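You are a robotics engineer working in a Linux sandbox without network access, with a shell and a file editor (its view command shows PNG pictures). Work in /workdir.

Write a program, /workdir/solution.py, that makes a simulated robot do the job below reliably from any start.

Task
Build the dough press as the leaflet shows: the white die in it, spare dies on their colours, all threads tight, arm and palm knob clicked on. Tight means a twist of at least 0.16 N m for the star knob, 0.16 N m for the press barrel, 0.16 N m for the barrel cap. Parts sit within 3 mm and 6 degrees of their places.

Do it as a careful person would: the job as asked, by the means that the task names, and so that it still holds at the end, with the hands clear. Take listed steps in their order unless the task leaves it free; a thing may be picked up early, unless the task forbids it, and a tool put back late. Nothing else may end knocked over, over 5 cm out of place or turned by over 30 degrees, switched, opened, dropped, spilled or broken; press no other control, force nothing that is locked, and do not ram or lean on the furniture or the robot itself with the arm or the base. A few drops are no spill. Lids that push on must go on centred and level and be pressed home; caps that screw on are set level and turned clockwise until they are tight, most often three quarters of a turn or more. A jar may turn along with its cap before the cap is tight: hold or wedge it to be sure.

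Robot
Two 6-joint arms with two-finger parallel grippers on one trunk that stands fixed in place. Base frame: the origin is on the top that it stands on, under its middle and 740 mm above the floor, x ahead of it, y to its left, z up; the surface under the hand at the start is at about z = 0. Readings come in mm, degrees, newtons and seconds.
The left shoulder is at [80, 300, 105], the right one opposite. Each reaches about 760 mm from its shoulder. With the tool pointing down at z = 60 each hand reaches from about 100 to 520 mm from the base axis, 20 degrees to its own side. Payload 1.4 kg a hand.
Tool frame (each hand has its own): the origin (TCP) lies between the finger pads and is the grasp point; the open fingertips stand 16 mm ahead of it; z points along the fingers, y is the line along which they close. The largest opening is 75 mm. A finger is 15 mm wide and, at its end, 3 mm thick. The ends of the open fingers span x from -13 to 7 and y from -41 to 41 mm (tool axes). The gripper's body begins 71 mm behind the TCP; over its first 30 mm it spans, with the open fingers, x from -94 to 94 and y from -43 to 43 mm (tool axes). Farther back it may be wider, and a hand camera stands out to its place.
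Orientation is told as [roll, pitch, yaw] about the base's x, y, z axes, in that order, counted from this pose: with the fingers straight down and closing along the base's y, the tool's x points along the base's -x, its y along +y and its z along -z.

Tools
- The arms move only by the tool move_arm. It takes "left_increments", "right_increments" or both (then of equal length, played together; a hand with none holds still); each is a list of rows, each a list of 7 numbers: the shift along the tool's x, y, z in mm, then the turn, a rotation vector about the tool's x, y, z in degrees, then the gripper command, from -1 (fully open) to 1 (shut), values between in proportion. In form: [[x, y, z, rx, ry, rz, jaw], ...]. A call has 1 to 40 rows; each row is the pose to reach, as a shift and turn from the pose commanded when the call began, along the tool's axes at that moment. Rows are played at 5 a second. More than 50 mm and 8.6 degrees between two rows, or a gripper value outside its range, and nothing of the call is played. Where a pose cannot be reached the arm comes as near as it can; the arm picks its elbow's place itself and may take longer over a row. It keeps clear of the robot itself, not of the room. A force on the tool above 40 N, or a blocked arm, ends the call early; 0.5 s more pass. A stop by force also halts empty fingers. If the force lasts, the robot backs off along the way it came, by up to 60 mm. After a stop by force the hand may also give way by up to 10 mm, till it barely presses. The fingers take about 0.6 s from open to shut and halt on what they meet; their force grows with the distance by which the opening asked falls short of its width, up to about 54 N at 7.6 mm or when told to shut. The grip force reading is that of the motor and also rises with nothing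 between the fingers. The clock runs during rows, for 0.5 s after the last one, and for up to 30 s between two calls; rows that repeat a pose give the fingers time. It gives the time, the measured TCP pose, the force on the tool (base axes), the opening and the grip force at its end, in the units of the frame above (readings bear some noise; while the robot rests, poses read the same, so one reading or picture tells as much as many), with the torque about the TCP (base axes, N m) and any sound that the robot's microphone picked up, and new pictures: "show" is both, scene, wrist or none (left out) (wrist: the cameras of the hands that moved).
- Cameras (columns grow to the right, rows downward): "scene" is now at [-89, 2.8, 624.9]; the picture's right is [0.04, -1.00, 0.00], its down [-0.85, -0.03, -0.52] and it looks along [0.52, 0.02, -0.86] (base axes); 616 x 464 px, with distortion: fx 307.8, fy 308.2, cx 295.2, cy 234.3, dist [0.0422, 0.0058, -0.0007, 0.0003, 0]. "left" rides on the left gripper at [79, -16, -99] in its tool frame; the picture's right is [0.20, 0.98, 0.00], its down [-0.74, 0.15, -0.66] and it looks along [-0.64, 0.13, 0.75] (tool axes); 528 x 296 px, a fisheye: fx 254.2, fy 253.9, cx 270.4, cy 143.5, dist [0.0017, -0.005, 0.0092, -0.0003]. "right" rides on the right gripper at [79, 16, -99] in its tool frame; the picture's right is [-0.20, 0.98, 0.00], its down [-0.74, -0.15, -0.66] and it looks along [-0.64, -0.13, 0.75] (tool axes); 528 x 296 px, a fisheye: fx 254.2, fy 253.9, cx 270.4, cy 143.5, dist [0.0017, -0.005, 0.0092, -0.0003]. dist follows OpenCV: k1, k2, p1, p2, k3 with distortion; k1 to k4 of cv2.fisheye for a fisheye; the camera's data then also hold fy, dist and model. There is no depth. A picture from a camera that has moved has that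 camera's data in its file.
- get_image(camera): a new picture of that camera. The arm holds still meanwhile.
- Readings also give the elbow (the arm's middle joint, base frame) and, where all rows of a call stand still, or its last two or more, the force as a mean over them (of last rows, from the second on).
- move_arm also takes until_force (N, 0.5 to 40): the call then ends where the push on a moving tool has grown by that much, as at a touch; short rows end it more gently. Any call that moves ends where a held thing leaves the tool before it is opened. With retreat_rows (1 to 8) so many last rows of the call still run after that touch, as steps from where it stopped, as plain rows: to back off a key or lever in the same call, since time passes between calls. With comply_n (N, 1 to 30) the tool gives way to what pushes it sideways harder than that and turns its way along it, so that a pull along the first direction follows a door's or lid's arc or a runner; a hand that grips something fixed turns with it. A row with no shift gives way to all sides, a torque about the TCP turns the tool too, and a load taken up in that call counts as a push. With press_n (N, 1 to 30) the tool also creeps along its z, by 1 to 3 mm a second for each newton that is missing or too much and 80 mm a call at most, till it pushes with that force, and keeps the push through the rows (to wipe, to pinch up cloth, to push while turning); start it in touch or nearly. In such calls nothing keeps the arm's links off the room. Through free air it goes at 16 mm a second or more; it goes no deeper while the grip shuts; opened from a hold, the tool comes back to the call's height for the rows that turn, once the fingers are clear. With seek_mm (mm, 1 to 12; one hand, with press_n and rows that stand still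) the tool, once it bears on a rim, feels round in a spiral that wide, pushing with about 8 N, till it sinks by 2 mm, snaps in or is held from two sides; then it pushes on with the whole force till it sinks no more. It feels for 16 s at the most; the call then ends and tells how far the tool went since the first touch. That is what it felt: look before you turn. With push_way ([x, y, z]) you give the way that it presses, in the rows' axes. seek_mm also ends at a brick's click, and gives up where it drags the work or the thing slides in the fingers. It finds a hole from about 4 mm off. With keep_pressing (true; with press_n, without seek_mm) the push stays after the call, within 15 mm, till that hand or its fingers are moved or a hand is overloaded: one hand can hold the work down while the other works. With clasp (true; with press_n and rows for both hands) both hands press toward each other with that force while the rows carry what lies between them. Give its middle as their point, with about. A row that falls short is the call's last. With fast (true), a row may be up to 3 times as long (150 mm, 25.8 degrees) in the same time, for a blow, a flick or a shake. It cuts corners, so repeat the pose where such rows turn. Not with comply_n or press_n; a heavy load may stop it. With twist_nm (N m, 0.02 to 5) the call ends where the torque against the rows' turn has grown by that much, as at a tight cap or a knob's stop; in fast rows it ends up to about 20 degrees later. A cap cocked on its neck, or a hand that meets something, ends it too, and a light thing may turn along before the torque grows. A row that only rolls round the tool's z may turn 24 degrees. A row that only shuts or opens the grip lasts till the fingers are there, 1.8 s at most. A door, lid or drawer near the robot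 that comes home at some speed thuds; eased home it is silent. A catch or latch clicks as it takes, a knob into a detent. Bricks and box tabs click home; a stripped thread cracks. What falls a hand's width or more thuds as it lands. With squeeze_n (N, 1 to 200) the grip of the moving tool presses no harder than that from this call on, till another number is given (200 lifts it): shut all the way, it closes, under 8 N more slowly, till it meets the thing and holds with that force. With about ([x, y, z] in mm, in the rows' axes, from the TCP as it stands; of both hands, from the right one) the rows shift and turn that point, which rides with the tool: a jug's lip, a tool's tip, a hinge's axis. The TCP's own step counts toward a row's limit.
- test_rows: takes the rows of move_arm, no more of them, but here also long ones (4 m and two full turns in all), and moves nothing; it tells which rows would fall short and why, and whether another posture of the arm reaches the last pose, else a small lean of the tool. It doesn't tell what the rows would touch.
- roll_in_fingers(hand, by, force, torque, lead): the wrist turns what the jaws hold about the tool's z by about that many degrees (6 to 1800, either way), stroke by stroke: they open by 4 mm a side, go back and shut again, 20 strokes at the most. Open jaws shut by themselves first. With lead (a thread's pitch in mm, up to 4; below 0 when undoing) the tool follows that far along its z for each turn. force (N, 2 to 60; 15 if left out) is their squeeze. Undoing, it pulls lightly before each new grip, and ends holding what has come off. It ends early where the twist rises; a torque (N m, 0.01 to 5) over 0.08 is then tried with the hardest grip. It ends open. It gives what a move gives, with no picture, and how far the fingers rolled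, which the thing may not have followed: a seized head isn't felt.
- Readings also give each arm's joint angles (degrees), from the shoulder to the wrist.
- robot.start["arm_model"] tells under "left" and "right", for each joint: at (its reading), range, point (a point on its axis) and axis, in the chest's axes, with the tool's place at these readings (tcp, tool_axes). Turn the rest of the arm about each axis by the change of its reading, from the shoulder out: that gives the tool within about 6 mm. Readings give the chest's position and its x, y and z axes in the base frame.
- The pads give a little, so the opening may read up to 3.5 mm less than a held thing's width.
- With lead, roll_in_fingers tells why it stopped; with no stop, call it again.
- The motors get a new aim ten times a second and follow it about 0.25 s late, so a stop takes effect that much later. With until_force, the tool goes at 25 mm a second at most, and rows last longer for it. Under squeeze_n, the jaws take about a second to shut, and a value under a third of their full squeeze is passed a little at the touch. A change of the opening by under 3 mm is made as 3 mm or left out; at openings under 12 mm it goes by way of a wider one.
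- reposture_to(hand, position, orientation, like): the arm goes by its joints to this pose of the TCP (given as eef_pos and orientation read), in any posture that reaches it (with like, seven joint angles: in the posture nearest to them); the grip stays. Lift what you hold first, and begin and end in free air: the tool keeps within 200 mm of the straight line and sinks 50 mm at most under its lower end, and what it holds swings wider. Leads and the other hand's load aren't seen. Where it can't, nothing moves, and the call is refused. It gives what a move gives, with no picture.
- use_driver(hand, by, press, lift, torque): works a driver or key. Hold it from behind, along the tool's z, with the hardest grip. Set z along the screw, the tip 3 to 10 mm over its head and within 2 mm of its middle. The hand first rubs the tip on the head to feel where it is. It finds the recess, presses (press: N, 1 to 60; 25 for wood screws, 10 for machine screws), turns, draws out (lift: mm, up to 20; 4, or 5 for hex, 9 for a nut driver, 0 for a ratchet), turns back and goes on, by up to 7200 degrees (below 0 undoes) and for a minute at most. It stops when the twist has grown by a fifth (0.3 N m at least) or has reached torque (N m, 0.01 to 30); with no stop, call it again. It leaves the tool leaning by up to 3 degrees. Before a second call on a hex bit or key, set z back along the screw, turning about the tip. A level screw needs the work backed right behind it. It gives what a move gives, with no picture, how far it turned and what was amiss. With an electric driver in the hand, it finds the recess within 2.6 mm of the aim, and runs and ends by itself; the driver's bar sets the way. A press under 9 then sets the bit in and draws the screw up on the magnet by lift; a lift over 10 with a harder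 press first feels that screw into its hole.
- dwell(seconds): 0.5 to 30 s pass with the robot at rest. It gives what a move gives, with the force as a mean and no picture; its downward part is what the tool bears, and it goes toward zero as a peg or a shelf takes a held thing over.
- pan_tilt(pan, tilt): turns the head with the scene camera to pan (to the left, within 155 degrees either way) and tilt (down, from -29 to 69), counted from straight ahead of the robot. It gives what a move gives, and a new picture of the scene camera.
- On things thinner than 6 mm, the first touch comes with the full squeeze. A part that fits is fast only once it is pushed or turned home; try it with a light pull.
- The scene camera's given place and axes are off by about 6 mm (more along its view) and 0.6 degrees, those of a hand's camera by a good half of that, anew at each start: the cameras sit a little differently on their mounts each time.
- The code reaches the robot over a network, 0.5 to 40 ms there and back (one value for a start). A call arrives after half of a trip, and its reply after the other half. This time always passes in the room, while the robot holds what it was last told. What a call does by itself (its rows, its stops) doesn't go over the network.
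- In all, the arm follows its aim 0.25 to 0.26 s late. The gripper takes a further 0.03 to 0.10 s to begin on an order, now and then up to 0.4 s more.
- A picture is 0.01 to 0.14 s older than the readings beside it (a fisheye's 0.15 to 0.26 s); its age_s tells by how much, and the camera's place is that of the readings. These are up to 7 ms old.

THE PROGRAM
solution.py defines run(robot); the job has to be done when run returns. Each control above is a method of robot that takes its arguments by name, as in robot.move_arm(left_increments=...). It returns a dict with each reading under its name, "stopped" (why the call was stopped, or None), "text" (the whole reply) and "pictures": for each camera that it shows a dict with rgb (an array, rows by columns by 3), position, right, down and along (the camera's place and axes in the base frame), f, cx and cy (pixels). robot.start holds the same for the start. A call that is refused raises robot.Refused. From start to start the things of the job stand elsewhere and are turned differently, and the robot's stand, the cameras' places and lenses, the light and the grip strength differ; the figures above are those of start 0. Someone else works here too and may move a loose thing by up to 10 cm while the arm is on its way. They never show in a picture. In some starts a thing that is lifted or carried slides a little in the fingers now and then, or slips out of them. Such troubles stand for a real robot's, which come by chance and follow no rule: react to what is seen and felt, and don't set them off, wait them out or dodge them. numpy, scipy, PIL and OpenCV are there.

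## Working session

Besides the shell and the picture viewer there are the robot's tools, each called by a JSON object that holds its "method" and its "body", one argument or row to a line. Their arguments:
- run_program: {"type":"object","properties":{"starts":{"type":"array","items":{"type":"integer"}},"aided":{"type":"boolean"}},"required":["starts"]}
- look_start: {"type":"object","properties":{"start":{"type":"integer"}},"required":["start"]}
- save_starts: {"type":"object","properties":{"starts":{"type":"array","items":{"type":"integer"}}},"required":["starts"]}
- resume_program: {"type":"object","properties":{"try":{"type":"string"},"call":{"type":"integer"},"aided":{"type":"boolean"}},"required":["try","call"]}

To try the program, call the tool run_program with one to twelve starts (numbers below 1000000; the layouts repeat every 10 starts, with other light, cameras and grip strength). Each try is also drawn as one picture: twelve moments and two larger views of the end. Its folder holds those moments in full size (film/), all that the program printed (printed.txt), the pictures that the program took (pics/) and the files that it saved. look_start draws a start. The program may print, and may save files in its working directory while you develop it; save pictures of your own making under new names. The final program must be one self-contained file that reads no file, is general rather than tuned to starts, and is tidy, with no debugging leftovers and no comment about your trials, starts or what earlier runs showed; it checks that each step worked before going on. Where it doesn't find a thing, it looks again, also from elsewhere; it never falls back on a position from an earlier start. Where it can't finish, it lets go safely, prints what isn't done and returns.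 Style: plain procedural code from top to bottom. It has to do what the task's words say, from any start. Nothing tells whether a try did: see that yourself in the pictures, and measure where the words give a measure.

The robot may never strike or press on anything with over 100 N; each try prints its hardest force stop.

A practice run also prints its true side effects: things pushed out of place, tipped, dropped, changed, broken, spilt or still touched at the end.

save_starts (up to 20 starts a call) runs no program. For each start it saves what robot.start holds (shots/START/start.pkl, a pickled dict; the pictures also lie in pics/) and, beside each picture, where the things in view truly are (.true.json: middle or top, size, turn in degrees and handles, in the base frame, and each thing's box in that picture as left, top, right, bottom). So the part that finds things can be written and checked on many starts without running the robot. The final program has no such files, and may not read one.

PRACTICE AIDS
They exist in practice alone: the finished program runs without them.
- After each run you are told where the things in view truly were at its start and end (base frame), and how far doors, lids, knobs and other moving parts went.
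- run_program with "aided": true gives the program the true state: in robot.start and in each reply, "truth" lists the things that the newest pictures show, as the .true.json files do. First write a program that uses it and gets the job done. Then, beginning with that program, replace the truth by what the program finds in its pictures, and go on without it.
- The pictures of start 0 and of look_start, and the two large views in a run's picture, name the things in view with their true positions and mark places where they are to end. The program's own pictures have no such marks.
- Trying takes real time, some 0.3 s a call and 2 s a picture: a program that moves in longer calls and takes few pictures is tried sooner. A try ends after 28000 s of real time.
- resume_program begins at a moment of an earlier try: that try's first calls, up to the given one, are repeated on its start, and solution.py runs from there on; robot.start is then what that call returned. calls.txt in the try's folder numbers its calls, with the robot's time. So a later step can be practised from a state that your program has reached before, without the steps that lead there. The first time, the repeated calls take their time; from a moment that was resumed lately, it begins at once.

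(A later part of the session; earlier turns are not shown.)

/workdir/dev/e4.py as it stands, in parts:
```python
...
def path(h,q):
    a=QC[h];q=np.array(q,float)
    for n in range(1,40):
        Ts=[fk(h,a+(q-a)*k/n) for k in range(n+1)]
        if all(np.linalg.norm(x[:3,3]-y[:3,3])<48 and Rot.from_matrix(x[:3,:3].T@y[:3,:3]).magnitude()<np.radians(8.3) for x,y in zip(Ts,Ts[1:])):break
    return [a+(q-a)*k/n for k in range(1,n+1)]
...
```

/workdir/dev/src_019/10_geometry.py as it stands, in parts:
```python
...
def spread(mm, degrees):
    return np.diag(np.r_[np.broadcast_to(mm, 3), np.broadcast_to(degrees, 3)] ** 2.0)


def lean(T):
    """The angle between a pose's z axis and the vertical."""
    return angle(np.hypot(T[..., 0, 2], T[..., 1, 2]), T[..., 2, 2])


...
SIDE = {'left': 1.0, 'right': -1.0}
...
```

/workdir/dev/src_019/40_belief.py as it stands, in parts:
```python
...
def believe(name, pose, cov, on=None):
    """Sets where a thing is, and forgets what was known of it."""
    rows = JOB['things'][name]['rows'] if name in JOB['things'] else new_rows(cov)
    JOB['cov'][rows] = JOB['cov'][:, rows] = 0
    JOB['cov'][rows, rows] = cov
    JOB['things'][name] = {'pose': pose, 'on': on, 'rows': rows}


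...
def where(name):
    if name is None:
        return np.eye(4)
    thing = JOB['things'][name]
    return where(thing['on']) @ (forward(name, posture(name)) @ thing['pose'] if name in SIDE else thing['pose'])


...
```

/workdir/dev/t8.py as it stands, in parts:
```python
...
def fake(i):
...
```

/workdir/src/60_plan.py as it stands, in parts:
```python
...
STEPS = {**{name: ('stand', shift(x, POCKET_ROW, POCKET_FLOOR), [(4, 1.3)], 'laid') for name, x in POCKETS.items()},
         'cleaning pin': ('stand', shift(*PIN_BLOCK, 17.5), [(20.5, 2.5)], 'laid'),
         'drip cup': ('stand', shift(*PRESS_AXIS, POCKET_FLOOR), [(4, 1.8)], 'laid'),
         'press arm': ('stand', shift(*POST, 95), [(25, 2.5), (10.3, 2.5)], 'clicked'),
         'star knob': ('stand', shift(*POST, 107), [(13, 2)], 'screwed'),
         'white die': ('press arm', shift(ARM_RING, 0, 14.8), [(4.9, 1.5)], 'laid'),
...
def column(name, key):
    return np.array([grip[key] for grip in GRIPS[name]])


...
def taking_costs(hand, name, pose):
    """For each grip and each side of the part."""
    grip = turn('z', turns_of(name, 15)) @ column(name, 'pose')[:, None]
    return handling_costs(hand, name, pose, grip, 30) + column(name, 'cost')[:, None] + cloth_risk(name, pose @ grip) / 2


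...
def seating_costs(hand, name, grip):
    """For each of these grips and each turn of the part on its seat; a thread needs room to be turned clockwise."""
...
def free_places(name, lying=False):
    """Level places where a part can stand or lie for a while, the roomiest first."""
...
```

```bash
cd /workdir; cat src/65_seek.py src/47_find.py; cat dev/hooks.py dev/f1.py dev/t8.py
```

```text
# ---------------------------------------------------------------- keeping track of the table

def find_anew(names, picture):
    """Looks for things afresh; those that the picture does not show are taken to be where they were."""
    before = {name: (thing['pose'], JOB['cov'][thing['rows'], thing['rows']].copy(), thing['on'])
              for name, thing in JOB['things'].items() if name in names}
    for name in names:
        lose(name)
    scan(picture, names)
    for name in names:
        if lost(name):
            believe(name, *before[name])
        elif name in JOB['done']:
            JOB['done'].remove(name)


def review(picture):
    """Follows the loose things that are no longer where they were."""
    if spot('stand', picture, (0, NUDGED)) is False:
        find_anew(['stand'], picture)
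    loose = [name for name in (*FIXTURES[1:], *STEPS) if not lost(name) and (JOB['things'][name]['on'] is None or name in POCKETS)]
    fits = {name: match(name, picture, spread(1.5, 1.5)) for name in loose if JOB['things'][name]['on'] not in SIDE}
    find_anew([name for name, seen in fits.items() if seen and seen['amount'] > 25 and seen['match'] < 0.55], picture)


def turn_head(pan, tilt):
    return take_in('scene', act('pan_tilt', pan=float(pan), tilt=float(tilt))['pictures']['scene'])


def look_over(picture):
    """Finds all that is lost in a picture of the head camera."""
    review(picture)
    scan(picture, ['stand'])
    if not lost('stand'):
        scan(picture, FIXTURES)
        scan(picture, STEPS)


def survey():
    """Raises the arms and looks over the whole table; the head ends facing the stand."""
    for hand in SIDE:
        park(hand)
    picture = turn_head(25, 58)
    look_over(picture)
    chart(picture)
    if any(map(lost, SHAPES)):
        look_over(turn_head(-22, 60))
    if lost('stand'):
        raise RuntimeError('the stand is not to be seen')
    look_over(turn_head(angle(*(middle_of('stand') - where('head')[:3, 3])[1::-1]) - 8, 57))


def calibrate(hand):
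    """Learns an arm's errors by looking at the stand from two places."""
    park(other_hand(hand))
    for along, near in ((-100, 260), (70, 200)):
        point = apply(where('stand'), np.array([[along * SIDE[hand], 0, PLATE_TOP]]))[0]
        watch(hand, point, ['stand'], hand + ' camera' if near < 250 else None, near)
        picture = look(hand)
        if not spot('stand', picture):
            forget_bends(hand, 1)
            raise RuntimeError('the %s hand does not see the stand where it was' % hand)
        spot(hand + ' board', picture, least=0.6)


def fold_napkin(near):
    """Pinches the napkin's edge next to a place and lays it back towards the napkin's middle."""
    cloth = JOB['napkin']
    edge = cloth[norm(cloth - near, axis=1).argmin()]
    way = np.r_[unit(cloth.mean(0) - edge), 0]
    inward, headings, tilts = (a.ravel() for a in np.meshgrid((35, 45, 55), np.arange(0, 360, 15), np.arange(0, 61, 10)))
    pinch = shift(*(np.r_[edge, 2] + inward[:, None] * way).T) @ turn('z', headings) @ turn('y', -tilts) @ DOWN @ shift(z=-TIP)
    stops = shift(*(np.outer((0, 0, 60, 60, 60), way) + np.outer((0, 60, 55, 30, 95), (0, 0, 1))).T) @ pinch[:, None]
    hand = 'left' if edge[1] > 0 else 'right'
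    costs = strain_of(hand, stops, 44) + (tilts / 30) ** 2 + ((inward - 40) / 12) ** 2 + whim(len(tilts))
    if costs.min() >= BARRED:
        raise RuntimeError('found no way to lay back the napkin')
    pinch, above, carried, laid, clear = stops[costs.argmin()]
    park(other_hand(hand))
    JOB[hand]['opening'] = 44.0
    travel(hand, joints_for(hand, above))
    glide(hand, pinch, 8, force=(0, 0, -1))
    if set_jaws(hand, 0, 20) < 20:
        glide(hand, above, rest=0)
        glide(hand, carried, rest=0)
        glide(hand, laid)
        above = clear
    set_jaws(hand, 55)
    glide(hand, above, rest=0)
    survey()


def seek(name):
    """Finds a lost part: with the head camera, then with the hands' cameras, and at last under the napkin."""
    if lost(name):
        survey()
    for aside in ((170, -110), (170, 110), (-90, 140), (-90, -140)):
        point = np.r_[np.clip(expected(name) + aside, TABLE[0] + 100, JOB['walls'] - 130), 10]
        hand = 'left' if point[1] > 0 else 'right'
        if lost(name):
            park(other_hand(hand))
            watch(hand, point, [], near=270)
            picture = look(hand)
            spot('stand', picture, (0, NUDGED))
            scan(picture, [name])
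    if lost(name) and JOB['not at'].pop(name, None) and JOB['tries'] % 2:
        survey()
    for _ in range(3):
        if lost(name) and napkin_gap(expected(name)) < 280:
            fold_napkin(expected(name))
    if lost(name):
        raise RuntimeError('the %s is not to be found' % name)


# ---------------------------------------------------------------- finding things
# A tint is log(red / green), log(blue / green) and log(brightness), less those of the table's wood.

def dots(r, z, x=0.0, y=0.0, count=8):
    a = np.arange(count) * 2 * np.pi / count
    return np.c_[x + r * np.cos(a), y + r * np.sin(a), np.full(count, z)]


TINTS = {'red': ((0.68, 0.18, -0.38), (0.14, 0.13, 0.4)), 'yellow': ((0.07, -0.83, -0.35), (0.1, 0.26, 0.5)),
         'green': ((-0.76, -0.19, -0.45), (0.15, 0.12, 0.4)), 'blue': ((-0.58, 0.78, -0.38), (0.14, 0.13, 0.4)),
         'white': ((-0.17, 0.28, 0.28), (0.06, 0.08, 0.3)), 'orange': ((0.44, -0.44, -0.35), (0.11, 0.18, 0.4)),
         'steel': ((-0.18, 0.29, -0.25), (0.07, 0.09, 0.4)), 'black': ((-0.16, 0.29, -0.85), (0.08, 0.12, 0.3)),
         'brass': ((0.15, -0.95, -0.55), (0.15, 0.3, 0.7)), 'neck': ((0.02, -0.25, -0.4), (0.1, 0.3, 0.45)),
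         'wood': ((0.03, 0.0, -0.15), (0.07, 0.09, 0.4)), 'pale wood': ((-0.03, 0.03, 0.15), (0.05, 0.07, 0.35)),
         'dark wood': ((0.085, 0.02, -0.36), (0.035, 0.07, 0.22)), 'napkin': ((-0.36, 0.06, -0.4), (0.11, 0.11, 0.5))}
PATCHES = {**{name: {name[:-4]: np.r_[dots(18, 12), dots(8, 12, count=4)]} for name in [*POCKETS, 'white die']},
           'stand': {'white': np.array([(x, y, 16) for x in (-122, -80, -20, 70, 122) for y in (-5, 62)]),
                     **{name[:-4]: dots(8, 12, x, POCKET_ROW, 3) for name, x in POCKETS.items()}},
           'leaflet': {'white': np.array([(134 * f - 96, y, 265 * f) for f in (0.03, 0.3, 0.6, 0.9) for y in (-203, -60, 100, 203)])},
           **dict.fromkeys(['left board', 'right board'], {'dark wood': outline(corners(112, 112), 8, gap=40)[:, :3]}),
           'cleaning pin': {'orange': line((0, 0, 26), (0, 0, 60), gap=5)[:, :3]}, 'drip cup': {'steel': np.r_[dots(16, 33), dots(6, 33, count=3)]},
           'press arm': {'white': np.array([(x, y, 11) for x in (-11, 20, 34, 48) for y in (-5, 5)]), 'neck': dots(24, 19, 90)},
           'star knob': {'black': dots(11, 19)}, 'barrel': {'brass': np.r_[dots(22, 6, count=6), dots(20, 43, count=5), dots(20, 78, count=6)]},
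           'plunger': {'white': dots(16, 10)}, 'barrel cap': {'brass': np.r_[dots(25, 14), dots(14, 16, count=4)]},
           'palm knob': {'pale wood': np.r_[dots(13, 30), dots(4, 33, count=3)]}}
FIXTURES = ('stand', 'leaflet', 'left board', 'right board')
ON_THE_LEFT = ('left board', *POCKETS, 'white die', 'cleaning pin', 'drip cup')
TABLE = np.array([[-70.0, -540.0], [660.0, 730.0]])
NOWHERE = shift(-5000)


def lost(name):
    return where(name)[0, 3] < -2000


def support(x, y):
    """The height of the surface at a place, and how far the nearest board's edge is."""
    out = [abs(apply(inv(where(name)), np.stack([x, y, 0 * x], -1))[..., :2]).max(-1) - 125 for name in FIXTURES[2:]]
    return 8.0 * (np.min(out, 0) < 0), abs(np.array(out)).min(0)


def ground(picture):
    """For every third pixel, the point of the table behind it, and whether no arm or known thing is in the way."""
    eye = where(picture['camera'])
    if 'rays' not in picture:
        pixels = np.stack(np.meshgrid(*(np.arange(1.0, n, 3) for n in picture['level'].shape[::-1])), -1)
        lens = np.array([[picture['f'], 0, picture['cx']], [0, picture['fy'], picture['cy']], [0, 0, 1]])
        model = cv2.fisheye if picture['model'] == 'fisheye' else cv2
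        rays = model.undistortPoints(pixels.reshape(-1, 1, 2), lens, np.array(picture['dist'], float))[:, 0]
        picture['rays'] = np.c_[rays, np.ones(len(rays))], in_frame(picture, pixels)
    rays, usable = picture['rays']
    points = rays * ((eye[2, 3] - 9) / np.maximum(-rays @ eye[2, :3], 1e-3))[:, None]
    placed = apply(eye, points)
    free = usable.ravel() & (abs(placed[:, :2] - TABLE.mean(0)) < (TABLE[1] - TABLE[0]) / 2 + 300).all(1)
    free[free] = ~shaded(np.zeros(3), points[free], *picture['arms'])
    free[free] = unhidden(points[free], covers(eye, []))
    return placed.reshape(*usable.shape, 3), free.reshape(usable.shape)


def tints_of(picture):
    """Each pixel's tint, and whether it may show a thing that is not yet known."""
    points, free = ground(picture)
    logs = np.log(picture['smooth'] + 6) @ np.array([[1, -1, 0], [0, -1, 1], [1 / 3] * 3], np.float32).T
    bare = free & (abs(points[..., :2] - (300, 50)) < (260, 500)).all(-1)
    if bare.sum() > 1500:
        on_board = support(*points[bare][:, :2].T)[0][:, None] > 0
        JOB['wood'][picture['camera']] = np.median(logs[1::3, 1::3][bare] - on_board * TINTS['dark wood'][0], 0)
    free = cv2.resize(free.astype(np.float32), None, fx=3, fy=3)
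    return logs - JOB['wood'].get(picture['camera'], (0.26, -0.43, 4.67)), np.pad(free, (0, 2))[:logs.shape[0], :logs.shape[1]]


def likeness(tints, colour):
    """How like a colour each pixel is, and how unlike the table."""
    own, table = (1 / (1 + (((tints - TINTS[c][0]) / TINTS[c][1]) ** 2).sum(-1) ** 2 / 16) for c in (colour, 'wood'))
    return own if 'wood' in colour else own * own / (own + table)


def colour_merit(name, picture, maps, free, poses):
    """How well the thing's colours are seen where these poses put them, and how little of the first is seen around."""
    def share(values, points):
        at = np.round(project(picture, points)).astype(int)
        u, v = np.clip(at[..., 0], 0, free.shape[1] - 1), np.clip(at[..., 1], 0, free.shape[0] - 1)
        weights = free[v, u] * (points[..., 2] > 0)
        return (values[v, u] * weights).sum(-1) / np.maximum(weights.sum(-1), 0.6 * weights.shape[-1])

    T, form, patches = inv(where(picture['camera'])) @ poses, SHAPES[name], PATCHES[name]
    inner = np.mean([share(maps[colour], apply(T, points)) for colour, points in patches.items()], 0)
    if name in FIXTURES:
        halo = apply(T, (form['edges'][::len(form['edges']) // 20, :3] - form['middle']) * 1.12 + form['middle'])
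    else:
        halo = apply(T, next(iter(patches.values())).mean(0)[None]) + dots(min(form['size'], 50) + 8, 0, count=12)
    return inner, share(maps[next(iter(patches))], halo) * (name != 'stand')


def resting_poses(name):
    """The ways in which a thing may lie, its middle over the origin."""
    form, poses = SHAPES[name], []
    for tilt in (0, 93) if name == 'barrel' else (0,):
        T = turn('y', tilt) @ shift(*-form['middle'])
        T = shift(z=-apply(T, form['edges'][:, :3])[:, 2].min()) @ T if tilt else shift(*-form['middle'][:2])
        headings = (np.arange(-135, -44, 7.5) if name == 'stand' else np.arange(-16, 17, 8) if name in FIXTURES
                    else np.arange(0, 360, 15) if tilt or name == 'press arm' else [0])
        poses += list(turn('z', np.array(headings)) @ T)
    return np.array(poses)


def resting_doubt(name, pose):
    """How far from a guessed pose a thing may lie; at a board's edge it may lean."""
    middle, size = SHAPES[name]['middle'], SHAPES[name]['size']
    centre = apply(pose, middle[None])[0]
    if name in FIXTURES:
        cov = spread((9, 9, 0.3), (0.15, 0.15, 3))
    else:
        leaning = support(*centre[:2])[1] < size
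        heading = 18 if name == 'star knob' else 7
        cov = spread((4, 4, 3), (9, 9, heading)) if leaning else spread((4, 4, 0.7), (1.5, 1.5, heading))
    carry = adjoint(inv(pose) @ shift(*centre))
    return carry @ cov @ carry.T


def come_to_rest(name, pose, eye):
    """Slides a seen pose along the line of sight till the thing rests, flat or leaning on a board's edge; gives its doubt too."""
    form = SHAPES[name]
    centre = apply(pose, form['middle'][None])[0]
    way, tilt = angle(pose[1, 2], pose[0, 2]), lean(pose)
    level = turn('z', way) @ turn('y', 93 * (tilt > 50) - tilt) @ turn('z', -way) @ shift(*-centre) @ pose
    ways, tilts = np.meshgrid(np.arange(0, 360, 10), np.arange(0, 33, 1.5))
    tries = turn('z', ways) @ turn('y', tilts) @ turn('z', -ways) @ level
    points = apply(tries, form['edges'][::2, :3]) - (0, 0, form['edges'][:, 2].min())
    for _ in range(3):
        heights = (support(points[..., 0] + centre[0], points[..., 1] + centre[1])[0] - points[..., 2]).max(-1) + 0.01 * tilts
        heights[np.cumsum(heights > heights[0, 0] + 0.3, 0) > 0] = np.inf
        centre = centre + (centre - eye) * (heights.min() - centre[2]) / (centre - eye)[2]
    best = np.unravel_index(heights.argmin(), heights.shape)
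    slant = 7 if support(*centre[:2])[1] < 9 else 3 if tilts[best] else 1
    carry = adjoint(inv(tries[best]))
    return shift(*centre) @ tries[best], carry @ spread((50, 50, 0.5 + slant / 4), (slant, slant, 18)) @ carry.T


def clearance(points, but=None):
    """How far points are from the robot's feet and the known things that stand on the table or the boards."""
    gaps = distance(TRUNK['solids'], points)
    for name in known_things():
        if name not in (but, *FLAT):
            gaps = np.minimum(gaps, distance(SHAPES[name]['solids'], apply(inv(where(name)), points)))
    return gaps


def middle_of(name):
    return apply(where(name), SHAPES[name]['middle'][None])[0]


def expected(name):
    """Where a lost thing is looked for first: where it last was, or else on its side of the stand."""
    if name in JOB['last'] or name == 'stand':
        return JOB['last'].get(name, TABLE.mean(0))
    return middle_of('stand')[:2] + ((280, 0) if name == 'leaflet' else (20, 290 if name in ON_THE_LEFT else -290))


def lose(name):
    if not lost(name):
        JOB['last'][name] = middle_of(name)[:2]
    believe(name, NOWHERE, spread(0, 0))


def sightings(name, picture, tints, free):
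    """Fits of a lost thing at the places where its colours are, each with its merit."""
    form, eye, rests = SHAPES[name], where(picture['camera']), resting_poses(name)
    maps = {colour: likeness(tints, colour) for colour in PATCHES[name]}
    if name == 'palm knob':
        grey = picture['channels'][..., 0] + 6
        around = cv2.medianBlur(np.minimum(grey, 255).astype(np.uint8), 31 if picture['camera'] == 'scene camera' else 81)
        maps['pale wood'] *= np.clip((grey / around - 1.02) / 0.1, 0, 1)
    low, high = expected(name) + [[-170], [170]] if name in FIXTURES else TABLE
    gap = 10 if name in FIXTURES else 5
    x, y = (a.ravel() for a in np.mgrid[low[0]:high[0]:gap, low[1]:high[1]:gap])
    places = shift(x, y, support(x, y)[0] * (name not in FIXTURES))
    if name not in FIXTURES:
        glow = cv2.dilate(cv2.blur(next(iter(maps.values())) * free, (3, 3)), np.ones((21, 21)))
        at = project(picture, apply(inv(eye), places[:, :3, 3] + form['middle'] * (0, 0, 0.7)))
        at = np.clip(at, 0, np.array(free.shape[::-1]) - 1).astype(int)
        places = places[(glow[at[:, 1], at[:, 0]] > 0.25) & (clearance(places[:, :3, 3] + (0, 0, 4)) > 8)]
    if not len(places):
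        return []
    merits = np.array([np.subtract(*colour_merit(name, picture, maps, free, places @ rest)) for rest in rests])
    least, found = max(0.12, 0.4 * merits.max()), []
    for _ in range(3 if name in FIXTURES else 6):
        k, i = np.unravel_index(merits.argmax(), merits.shape)
        if merits[k, i] < least:
            break
        merits[:, norm((places - places[i])[:, :2, 3], axis=1) < max(25, 0.45 * form['size'])] = 0
        for heading in (0, 180) if name == 'barrel' and k else (0,):
            guess = places[i] @ turn('z', heading) @ rests[k]
            believe(name, guess, resting_doubt(name, guess))
            seen = match(name, picture, 0)
            if seen:
                inner, outer = colour_merit(name, picture, maps, free, eye @ seen['pose'])
                whole = unhidden(apply(seen['pose'], edge_points(form, seen['pose'])), [(form, seen['pose'], -0.15)]) @ form['edges'][:, 7]
                place = places[i, :3, 3] + (0, 0, 4)
                merit = (seen['match'] * np.sqrt(max(inner - 0.7 * outer, 0)) * (seen['amount'] / whole) ** 0.3
                         / (1 + (norm(place[:2] - expected(name)) / 520) ** 4)
                         * 0.7 ** sum(norm(place[:2] - other) < 20 for other in JOB['not at'].get(name, [])))
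                found.append({**seen, 'name': name, 'guess': guess, 'place': place, 'merit': merit})
    believe(name, NOWHERE, spread(0, 0))
    return found


def scan(picture, names):
    """Looks for those of the things that are lost all over a picture; the best sightings take their places first."""
    names = [name for name in names if lost(name)]
    if not names:
        return
    tints, free = tints_of(picture)
    for seen in sorted((seen for name in names for seen in sightings(name, picture, tints, free)), key=lambda seen: -seen['merit']):
        name, eye = seen['name'], where(picture['camera'])
        points = apply(eye @ seen['pose'], SHAPES[name]['edges'][::4, :3])
        if seen['merit'] > 0.44 and lost(name) and (name in FIXTURES or min(clearance(points).min() + 7, clearance(seen['place'][None])[0] - 12) > 0):
            if name in (*FIXTURES, 'cleaning pin'):
                believe(name, seen['guess'], resting_doubt(name, seen['guess']) + spread((50, 50, 0), (0, 0, 10)))
            else:
                believe(name, *come_to_rest(name, eye @ seen['pose'], eye[:3, 3]))
            learn_fit(name, picture['camera'], seen, 1 if name in FIXTURES else 2)
    if lost('holder') and not lost('cleaning pin'):
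        believe('holder', shift(*middle_of('cleaning pin')[:2]), spread(0, 0))


def chart(picture):
    """Notes where the table ends at the walls, and what the checked napkin covers."""
    tints, unknown = tints_of(picture)
    points, free = ground(picture)
    wood = np.maximum(likeness(tints, 'wood'), likeness(tints, 'dark wood'))[1::3, 1::3]
    for k, middle in enumerate((-280, 340)):
        strip = free & (abs(points[..., 1 - k] - middle) < 110) & (points[..., k] > 420)
        order = np.argsort(points[strip][:, k])
        if len(order) > 40:
            JOB['walls'][k] = points[strip][order[np.cumsum(wood[strip][order] - 0.5).argmax()], k]
    x, y = np.mgrid[TABLE[0, 0]:JOB['walls'][0]:5, TABLE[0, 1]:JOB['walls'][1]:5]
    at = project(picture, apply(inv(where(picture['camera'])), np.stack([x, y, 0 * x + 15], -1)))
    cloth = cv2.remap(cv2.blur(likeness(tints, 'napkin') * unknown, (3, 3)), at.astype(np.float32), None, cv2.INTER_LINEAR) > 0.5
    cloth = cv2.morphologyEx(cloth.astype(np.uint8), cv2.MORPH_OPEN, np.ones((3, 3)))
    cloth = cv2.morphologyEx(cloth, cv2.MORPH_CLOSE, cv2.getStructuringElement(cv2.MORPH_ELLIPSE, (11, 11)))
    labels = cv2.connectedComponents(cloth)[1]
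    areas = np.bincount(labels.ravel(), cloth.ravel())
    if areas.max() > 100:
        JOB['napkin'] = np.stack([x, y], -1)[labels == areas.argmax()]


def napkin_gap(points):
    return cKDTree(JOB['napkin']).query(points[..., :2])[0]



# ================= DEV ONLY
import pickle, time, traceback, os
np.set_printoptions(precision=1,suppress=True,linewidth=220)
DEV={'n':0,'log':open('log.txt','w'),'pics':[],'t0':time.time(),'truth':{},'k':0}
TRUE={'dough press stand':'stand','dough press leaflet':'leaflet','die board':'left board','press parts board':'right board','steel drip cup':'drip cup','press plunger':'plunger','press barrel':'barrel',**{c+' press die':c+' die' for c in('red','yellow','green','blue','white')}}
def log(*a):
    print('[%d %.0fs]'%(DEV['n'],JOB['reading']['time']),*a,file=DEV['log']);DEV['log'].flush()
def say(*a): log(*a);print('[%d]'%DEV['n'],*a)
def true_pose(n,t):
    R=turn('z',t['yaw']+(90 if n=='leaflet' else 0));c=t['centre']
    if n in('stand','leaflet','left board','right board'): return shift(c[0],c[1],0)@R
    return shift(*c)@R@shift(-53.5*(n=='press arm'),0,-t['size'][2]/2)
def brief(T): return '(%.1f %.1f %.1f | %.1f %.1f yaw %.1f)'%(*T[:3,3],np.degrees(T[0,2]),np.degrees(T[1,2]),angle(T[1,0],T[0,0]))
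_act=act
def act(control,**k):
    DEV['n']+=1
    r=_act(control,**k)
    for t in r.get('truth') or []: DEV['truth'][TRUE.get(t['name'],t['name'])]=dict(t,n=DEV['n'])
    extra=[l for l in r['text'].split('\n') if not l.startswith(('time:','left_','right_','chest','head pan','left joints','right joints')) and l.strip()]
    if control!='get_image':
        h=k.get('hand') or ('left' if 'left_increments' in k else 'right')
        o={a:(np.round(b,2).tolist() if a in('push_way','about') else b) for a,b in k.items() if 'increments' not in a and a not in('hand','position','orientation')}
        log('  ',control[:4],h[0],len(k.get(h+'_increments',[])),o or '',where(h)[:3,3],'e',JOB[h]['motors'].round(0),'F',r[h+'_wrist_force'],r[h+'_wrist_torque'],'op',r[h+'_opening'],' / '.join(extra)[:400])
    return r
_take_in=take_in
def take_in(camera,picture):
    p=_take_in(camera,picture);p['fits']=[];p['n']=DEV['n'];flush_pics();DEV['pics'].append(p)
    pickle.dump(({k:v for k,v in JOB.items() if k!='robot' and k!='reading'},{k:v for k,v in JOB['reading'].items() if k!='pictures'},{k:p[k] for k in p if k not in('smooth','channels','level','ridges','fits','maps')},DEV['truth']),open('v%03d.pkl'%DEV['n'],'wb'))
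    return p
def flush_pics():
    for p in DEV['pics']:
        im=cv2.resize(np.ascontiguousarray(p['rgb'][...,::-1]),None,fx=2,fy=2,interpolation=cv2.INTER_CUBIC)
        for f in p['fits']:
            for u,g in zip(f['pixels'],f['hits']):
                x,y=np.round((u+.5)*2-.5).astype(int)
                if 0<=x<im.shape[1]-1 and 0<=y<im.shape[0]-1: im[y:y+2,x:x+2]=(0,255,0) if g>.4 else (255,0,255)
        cv2.imwrite('v%03d.jpg'%p['n'],im[::-1,::-1] if p['model']=='fisheye' else im)
    DEV['pics']=[]
_match=match
def match(name,picture,*a,**k):
    f=_match(name,picture,*a,**k);DEV['last']=f
    if f: picture.setdefault('fits',[]).append(f)
    return f
_spot=spot
def spot(name,picture,*a,**k):
    before=relative(name,picture['camera'])[0];r=_spot(name,picture,*a,**k);f=DEV['last']
    d=untwist(inv(before)@relative(name,picture['camera'])[0]);t=DEV['truth'].get(name);e=''
    if t and t['n']==picture.get('n'):
        c=apply(where(name),np.array([[53.5*(name=='press arm'),0,t['size'][2]/2]]))[0];e='err %s tilt %.0f/%s'%(c-t['centre'],lean(where(name)),t.get('tilt',0))
    log('spot',name,picture['camera'][:5],r,'m %.2f n %d s %.1f'%(f['match'],f['amount'],f['strain']) if f else '','d',d,e)
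    return r
def snapshot(tag):
    pickle.dump({k:v for k,v in JOB.items() if k!='robot' and k!='reading'},open('snap%03d.pkl'%DEV['n'],'wb'));log('SNAP',tag)
def guarded(f):
    def run(robot):
        try: f(robot)
        except Exception: say(traceback.format_exc()[-900:])
        flush_pics();pickle.dump(DEV.get('steers'),open('steers.pkl','wb'));say('real %.0f s, sim %.0f s, cpu %.0f s'%(time.time()-DEV['t0'],JOB['reading']['time'],time.process_time()))
    return run
_glide=glide
def glide(hand,T,*a,**k):
    r=_glide(hand,T,*a,**k);l=load_of(hand)
    if l and norm(offset(l[0])[:2])<12:
        S=seat_of(l[0]);w=inv(S)@T@l[1]
        log('      want',w[:3,3],'got',offset(l[0]),'tilt',np.degrees((inv(S)@where(l[0]))[:2,2]),'f',np.array(k.get('force',0)),'lead',JOB[hand]['command']-JOB[hand]['motors'])
    return r
def seen(name): 
    t=DEV['truth'].get(name,{});return '%s c=%s yaw %s tilt %s (call %s)'%(name,t.get('centre'),t.get('yaw'),t.get('tilt'),t.get('n'))
_swing=swing
def swing(name,h,grip,hs,*c,**k):
    A=seat_of(name);r=_swing(name,h,grip,hs,*c,**k);a,b=hs
    w=inv(A@turn('z',b))@where(h)@inv(grip)
    if b<a: log('      swing %.0f short %.1f'%(b-a,angle(w[1,0],w[0,0])),w[:3,3],'h %.1f'%c[0][1],'tq',r[h+'_wrist_torque'],'grip',r[h+'_grip_force'],'STOP' if r['stopped'] else '')
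    return r
_study=study
def study(name,cameras):
    r=_study(name,cameras);T=inv(seat_of(name))@where(name);c=relative(name,STEPS[name][0])[2]
    log('  == STUDY',name,offset(name),'tilt',np.degrees(T[:2,2]),'sd',np.sqrt(np.diag(c))[:3].round(2).tolist(),seen(name));return r
_steer=steer
def steer(hand,way,rest=2,force=(0,0,0),**k):
    a=JOB[hand];m0=a['motors'].copy();sag=a['sag'].copy();r=_steer(hand,way,rest,force,**k);l=load_of(hand)
    DEV.setdefault('steers',[]).append(dict(n=DEV['n'],hand=hand,way=np.array(way),m0=m0,m=a['motors'],c=a['command'],push=a['push'],sag=sag,rest=rest,force=np.array(force),load=l,u=lead_for(hand,posture(hand),(0,0,1))-lead_for(hand,posture(hand),0),q=posture(hand)))
    return r
def traced(name,show=lambda r:''):
    f=globals()[name]
    def g(*a,**k):
        w=[x if isinstance(x,(str,float,int)) else '.' for x in a];log('>>',name,*w)
        if name=='fit_part': snapshot(a[0])
        r=f(*a,**k);log('<<',name,*w,show(r));return r
    globals()[name]=g
for _n in ('survey','calibrate','fold_napkin','fit_part','withdraw','put_aside','set_down','take_hold_again','check_seat','feel_in','let_go'): traced(_n)
traced('grasp',str);traced('line_up',str);traced('watch',str)
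traced('plan',lambda r:(r[0],round(angle(np.hypot(r[1]['pose'][0,2],r[1]['pose'][1,2]),-r[1]['pose'][2,2])),r[1]['width'],None if r[2] is None else brief(r[2])))
_scan=scan
def scan(picture,names):
    was=[n for n in names if lost(n)];_scan(picture,names);picture['fits']=[f for f in picture.get('fits',[]) if f['match']>.5]
    def err(n):
        t=DEV['truth'].get(n);return (apply(where(n),np.array([[53.5*(n=='press arm'),0,t['size'][2]/2]]))[0]-t['centre'])[:2].round().tolist() if t else middle_of(n)
    if was: log('SCAN',picture['camera'],{n:None if lost(n) else err(n) for n in was})
def attempt(action,*a):
    try: action(*a)
    except (RuntimeError,JOB['robot'].Refused) as e:
        say('TROUBLE',a,str(e)[:300]);DEV['troubles']=DEV.get('troubles',0)+1
        if DEV['troubles']>DEV.get('most',99): raise Exception('too many troubles')
        return False
    return True
DEV['most']=5
run=guarded(run)
from ds import *
SV,ST,LTS=pickle.load(open('/tmp/ds.pkl','rb'))
def fake(i):
    f='/tmp/fake%d.pkl'%i
    if not os.path.exists(f):
        for j,(s,c,st,r,p,Tp) in enumerate([d for d in SV if d[1]=='scene'][2*i:2*i+2]):
            if j==0: setup(r,st)
            pic=take_in(c,p);look_over(pic)
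            if j==0: chart(pic)
        pickle.dump(JOB,open(f,'wb'))
    JOB.clear();JOB.update(pickle.load(open(f,'rb')))
    for h in SIDE: JOB[h]['motors']=JOB[h]['command']=PARKED.copy()
    for n,c in ((('green die',(521,532)),) if i==4 else (('white die',(553,441)),('palm knob',(149,-313))) if i==6 else ()): believe(n,shift(*c),spread(1,1))
def dry():
    out=[]
    for n in STEPS:
        s=n.replace(' die','').replace('barrel cap','cap').replace('cleaning ','').replace('drip ','').replace('press ','').replace(' knob','')+':'
        for k in range(3):
            try: h,g,pl=plan(n)
            except RuntimeError as e: s+='FAIL';break
            G=g['pose'];s+='%s%d'%(h[0].upper(),round(angle(np.hypot(G[0,2],G[1,2]),-G[2,2])*np.sign(G[2,0])*-1))+'r'*(g['width']==66)+'/%.0f'%handling_costs(h,n,where(n),G[None],30)[0]+'N'*int(cloth_risk(n,where(n)@G)>0)
            if pl is None: s+='/%.0f'%seating_costs(h,n,G[None]).min();break
            s+='>';believe(n,pl,spread(1,1))
        believe(n,STEPS[n][1],spread(1,1),STEPS[n][0]);out.append(s)
    return ' '.join(out)
if __name__=='__main__':
  for i in map(int,sys.argv[1]):
    fake(i);t=time.time()
    if len(sys.argv)>2: JOB['things']['stand']['pose']=shift(*eval(sys.argv[2])[:2])@where('stand')@turn('z',eval(sys.argv[2])[2])
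    print(i,dry(),'%.0fs'%(time.time()-t),flush=True)
```

```bash
cd /workdir/dev; export OMP_NUM_THREADS=1; (python3 t8.py 01234 > /tmp/a.txt 2>&1 &) ; python3 t8.py 56789 > /tmp/b.txt 2>&1; sleep 15; cat /tmp/a.txt /tmp/b.txt; cat sim.py
```

```text
0 red:L0/0/2 yellow:L0/0/1 green:L0/0/1 blue:L0/1/2 pin:L10/0/0 cup:L0/0/0 arm:R0r/4>L20/7/1 star:R30/0/2 white:L10/1N/0 barrel:L20/0/2 plunger:FAIL cap:R40/8/0 palm:L40/0/0 8s
1 red:L0/0/2 yellow:L0/0/1 green:L0/0/1 blue:L10/6N/2 pin:L10/0/0 cup:L20/0/0 arm:L10/5/1 star:L20/1/0 white:L10/0/0 barrel:R50/1/0 plunger:R40/0/0 cap:R0/0>L30/1/2 palm:R40/0/0 7s
2 red:L0/1/1 yellow:L0/0/2 green:L0/1/1 blue:L0/2/1 pin:L10/0/0 cup:L0/0/0 arm:L10/6/5 star:L10/0/0 white:L-10/3/3 barrel:L50/2/0 plunger:L40/0/0 cap:L40/2/1 palm:L40/0/0 6s
3 red:L0/0/2 yellow:L0/0/1 green:L-20/3N/4 blue:L0/1/1 pin:L10/0/0 cup:L0/0/0 arm:L10/4/1 star:R0/0>L10/0/0 white:L10/0/0 barrel:R75/4/1 plunger:L40/0/0 cap:R40/1/1 palm:R40/0/0 9s
4 red:L10/0/3 yellow:L0/0/1 green:L20/1N/4 blue:L0/0/1 pin:L10/0/0 cup:L0/0/0 arm:R30/9/1 star:R30/0/2 white:L10/0/1 barrel:L-40/4>L30/0/0 plunger:FAIL cap:L30/0/2 palm:R40/0/0 10s
5 red:L0/0/2 yellow:L0/0/1 green:L0/0/1 blue:L0/1/1 pin:L10/0/0 cup:L20/1N/0 arm:R0/1>L10/4/1 star:R0/0>L10/0/0 white:L10/0/0 barrel:R50/3/0 plunger:R10/2>R40/0/0 cap:R40/1/0 palm:R40/1/0 9s
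6 red:L0/0/2 yellow:L0/0/1 green:L0/1/1 blue:L0/2/1 pin:L10/0/0 cup:L0/1/0 arm:L10/3/1 star:L10/2/0 white:L20/1N/0 barrel:R75/3/0 plunger:R40/0/2 cap:R40/2/1 palm:R-20/1>L40/0/0 7s
7 red:L-10/0/3 yellow:L0/0/1 green:L0/0/1 blue:L0/0/2 pin:L10/0/0 cup:L0/0/0 arm:R0/2>L0/4/3 star:R30/0/0 white:L10/0/0 barrel:R75/5/2 plunger:L40/0/0 cap:L30/1/3 palm:R-20/1>L40/0/0 9s
8 red:L10/0/5 yellow:L0/0/1 green:L-20/3N/4 blue:L0/0/1 pin:L10/0/0 cup:L0/0/0 arm:R10/0>L10/4/1 star:R30/1/0 white:L10/0/0 barrel:R50/1/0 plunger:R40/0/0 cap:L30/1/2 palm:R40/1/0 7s
9 red:L0/0/2 yellow:L0/0/1 green:L0/0/1 blue:L-30/4N/6 pin:L10/0/0 cup:L10/0/0 arm:L30/7/1 star:L10/0/0 white:L10/1/1 barrel:R62/4/0 plunger:L62/2/0 cap:R40/4/1 palm:R40/0/0 12s
"""dry run of solution.py (dev build) with a simple kinematic world and oracle vision (finds crashes / logic errors): sim.py layout"""
import sys,pickle,os,numpy as np
i=int(sys.argv[1]);SV,ST,LTS=pickle.load(open('/tmp/ds.pkl','rb'));L=LTS[i]
R=pickle.load(open(f'/workdir/shots/{i}/start.pkl','rb'));os.makedirs(f'/tmp/dry{i}',exist_ok=True);os.chdir(f'/tmp/dry{i}')
src=open('/workdir/solution.py').read()
G={};exec(compile(src,'solution.py','exec'),G)
for k in 'shift turn twist untwist inv norm apply forward inverse DOWN SHAPES STEPS SIDE JOB LAG spread angle lean true_pose GRIPS PITCHES Rotation'.split(): globals()[k]=G[k]
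HEAD={1:-123,2:-170,3:-46,4:73,5:12,6:79,7:45,8:-66,9:120};W={}
L.setdefault('white die',dict(centre=[553,441,6],yaw=0,size=[46,46,12]));L.setdefault('green die',dict(centre=[521,532,6],yaw=0,size=[46,46,12]));L.setdefault('leaflet',dict(centre=[560,100,0],yaw=-90))
for n,t in L.items():
    if n in SHAPES:
        P=true_pose(n,t)
        if n=='cleaning pin':P=shift(*t['centre'][:2],8.5)
        if n=='barrel' and t.get('tilt',0)>45:P=shift(*t['centre'])@turn('z',HEAD[i])@turn('y',93)@shift(z=-42.5)
        W[n]=P
seat=lambda n:W[STEPS[n][0]]@STEPS[n][1]
class Robot:
    class Refused(Exception): pass
    def __init__(s):
        s.r=dict(R);s.start=dict(R);s.T={};s.q={};s.held={};s.left={};s.cam={};s.eye=G['given_pose'](R['pictures']['scene']);s.sp=R['pictures']['scene'];s.text=''
        for h in SIDE:
            a,b,c=R[h+'_orientation'];s.T[h]=shift(*R[h+'_eef_pos'])@turn('z',c)@turn('y',b)@turn('x',a)@DOWN;s.q[h]=inverse(h,s.T[h]);s.cam[h]=inv(s.T[h])@G['given_pose'](R['pictures'][h])
    def tool(s,h): return forward(h,s.q[h]+G['bend_terms'](h,s.q[h],inverse(h,s.T[h])-s.q[h])@G['BENDS'])
    def out(s,stopped=None,**k):
        for h in s.T: T=forward(h,s.q[h]);s.r[h+'_eef_pos']=T[:3,3].tolist();s.r[h+'_orientation']=Rotation.from_matrix((T@DOWN)[:3,:3]).as_euler('xyz',degrees=True).tolist()
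        s.r.pop('pictures',0);t=s.text;s.text='';return dict(s.r,text=t,stopped=stopped,truth=[],**k)
    def move_arm(s,**k):
        stop=None
        for h in s.T:
            if h+'_increments' in k:
                w=np.array(k[h+'_increments']);T0=s.T[h];s.r['time']+=.2*len(w)+.5;s.r[h+'_wrist_torque']=[0,0,0.05]
                st=untwist(inv(twist(np.r_[np.zeros((1,6)),w[:-1,:6]]))@twist(w[:,:6]));lim=3 if k.get('fast') else 1
                if norm(st[:,:3],axis=1).max()>50*lim or norm(st[:,3:],axis=1).max()>8.6*lim or abs(w[:,6]).max()>1: raise s.Refused('rows too long')
                for row in w:
                    s.T[h]=T0@twist(row[:6]);c=inverse(h,s.T[h]);before=s.tool(h);q0=s.q[h]
                    if h in s.held: c=c-G['lead_for'](h,s.q[h],0)
                    s.q[h]=np.clip(s.q[h],c-LAG,c+LAG)
                    if h in s.held:
                        n,g=s.held[h];d=inv(seat(n))@s.tool(h)@g;floor=0
                        if norm(d[:2,3])<12 and d[2,3]<30 and n in PITCHES:
                            s.left.setdefault(n,5.9);e=inv(before)@s.tool(h);r=angle(*(s.tool(h)@inv(before))[1::-1,0]);s.left[n]=s.left[n]+min(r,0)*PITCHES[n]/360;floor=max(s.left[n],0)
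                            if s.left[n]<0:
                                s.r[h+'_wrist_torque']=[0,0,.5]
                                if 'twist_nm' in k: stop='the torque grew'
                        if norm(d[:2,3])<(40 if d[2,3]<0 else 12) and d[2,3]<floor and d[2,3]>-80 and (n,'near') in s.left:
                            if d[2,3]<-8 and STEPS[n][3]=='clicked': s.text='heard: snap'
                            s.q[h]=s.q[h]+inverse(h,seat(n)@shift(z=floor)@inv(shift(*d[:3,3]))@d@inv(g))-inverse(h,s.tool(h))
                        if norm(d[:2,3])<5 and d[2,3]<20: s.left[n,'near']=1
                        W[n]=s.tool(h)@g
                        if stop: s.T[h]=forward(h,s.q[h]);break
                o=(1-w[-1,6])*37.5
                if o<1 and h not in s.held:
                    T=s.tool(h);c=[(norm(apply(inv(T)@W[n],np.array([g['pose']@[0,0,g['depth'],1]])[:,:3])[0]-(0,0,g['depth'])),n,g['width']) for n in GRIPS for g in GRIPS[n]];d,n,wd=min(c)
                    if d<8: s.held[h]=(n,inv(T)@W[n]);s.r[h+'_opening']=wd-1
                    else: s.r[h+'_opening']=0
                elif o>1:
                    s.r[h+'_opening']=o
                    if h in s.held:
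                        n,g=s.held.pop(h);d=inv(seat(n))@W[n];yaw=turn('z',angle(d[1,0],d[0,0]))
                        if norm(d[:2,3])<6: W[n]=seat(n)@yaw@shift(z=max(0,s.left.get(n,0)))
                        else: W[n]=shift(*W[n][:2,3],G['support'](*W[n][:2,3])[0][0])@turn('z',angle(W[n][1,0],W[n][0,0]))
        return s.out(stop)
    def reposture_to(s,hand,**k): s.T[hand]=forward(hand,s.q[hand]);s.r['time']+=1;return s.out()
    def pan_tilt(s,**k): s.r['time']+=1;return s.out(pictures={'scene':s.sp})
    def get_image(s,camera): return {'pictures':{camera:R['pictures'][camera]},'text':'','stopped':None}
rb=Robot()
def eye(c): return rb.eye if c=='scene camera' else rb.tool(c.split()[0])@rb.cam[c.split()[0]]
def match(name,picture,leeway):
    c=picture['camera'];T,_,cov=G['relative'](name,c);form=G['form_of'](name)
    if name in SIDE: true=inv(rb.cam[name])
    else: true=inv(eye(c))@W[name]
    if len(G['visible'](picture,form,T,[]))<12: return None
    I=np.diag([9,9,9,4,4,4.]);d=untwist(inv(T)@true)
    if name in STEPS and name!='press arm': true=true@turn('z',-angle(*(inv(T)@true)[1::-1,0]));I[5,5]=0;d=untwist(inv(T)@true)
    st=d@inv(2*cov+leeway+spread(.7,.5))@d
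    return {'pose':true,'information':I,'pull':np.zeros(6),'match':.9 if st<20 else .2,'amount':50,'strain':st,'pixels':np.zeros((1,2)),'hits':np.ones(1)}
def scan(picture,names):
    for n in names:
        if G['lost'](n) and n in W: G['believe'](n,W[n],spread((50,50,.5),(1,1,10)));G['learn'](n,picture['camera'],inv(eye(picture['camera']))@W[n],np.eye(6)/4)
    if not G['lost']('cleaning pin') and G['lost']('holder'): G['believe']('holder',shift(*W['cleaning pin'][:2,3]),spread(0,0))
G['_match']=match;G['_scan']=scan;G['chart']=lambda p:JOB.update(walls=np.array([640,820 if i==2 else 690.]));G['flush_pics']=lambda:G['DEV'].update(pics=[])
G['run'](rb)
print({n:(inv(seat(n))@W[n])[:3,3].round(1).tolist() for n in STEPS if norm((inv(seat(n))@W[n])[:3,3])>.5})
```

```bash
cd /workdir/dev; export OMP_NUM_THREADS=1; cat > /tmp/p.py <<'E'
import sys;sys.path.insert(0,'/workdir/dev')
from t8 import *
for i in (0,4):
    fake(i)
    for n in STEPS:
        if n=='plunger':break
        believe(n,STEPS[n][1],spread(1,1),STEPS[n][0])
    n='plunger';print(i,where(n)[:3,3],lean(where(n)),where('stand')[:3,3], {k:where(k)[:3,3].round() for k in ('barrel cap','palm knob','right board')})
    for h in SIDE:
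        print(h,'take',taking_costs(h,n,where(n)).min(1).round());print(h,'seat',seating_costs(h,n,column(n,'pose')).min(1).round())
    print(len(free_places(n)))
E
python3 /tmp/p.py
```

```text
0 [ 148.06 -260.51    7.95] 0.8834548823078076 [236.61  93.46  -0.04] {'barrel cap': array([ 190., -408.,   -0.]), 'palm knob': array([ 167., -139.,    8.]), 'right board': array([ 250., -196.,   -0.])}
left take [1003. 1001. 1001. 1000. 1000. 1000. 1001. 1001. 1003. 1009. 1006. 1004. 1004. 1006. 1009.]
left seat [1000. 1000. 1000. 1000. 1000. 1000. 1000. 1000.    0. 1000.    3.    5.    0.    0.    0.]
right take [1003. 1001. 1001. 1000. 1000. 1000. 1001. 1001. 1003. 1009. 1006. 1004. 1004. 1006. 1009.]
right seat [1000. 1000. 1000. 1000. 1000. 1000. 1000. 1000.    0. 1000.    4. 1000.    0.    0.    0.]
14
4 [ 155.32 -259.31    0.02] 0.924188944681866 [285.02  92.12  -0.03] {'barrel cap': array([ 203., -162.,    8.]), 'palm knob': array([ 499., -192.,   -0.]), 'right board': array([ 316., -201.,   -0.])}
left take [1003. 1001. 1001. 1000. 1000. 1000. 1001. 1001. 1003. 1009. 1006. 1004. 1004. 1006. 1009.]
left seat [1000. 1000. 1000. 1000. 1000. 1000. 1000. 1000.    0. 1000.    6.    5.    0.    0.    0.]
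right take [1003. 1001. 1001. 1000. 1000. 1000. 1001. 1001. 1003. 1009. 1006. 1004. 1004. 1006. 1009.]
right seat [1000. 1000. 1000. 1000. 1000. 1000. 1000. 1000.    1. 1000.    6. 1000.    0.    0.    0.]
14
```

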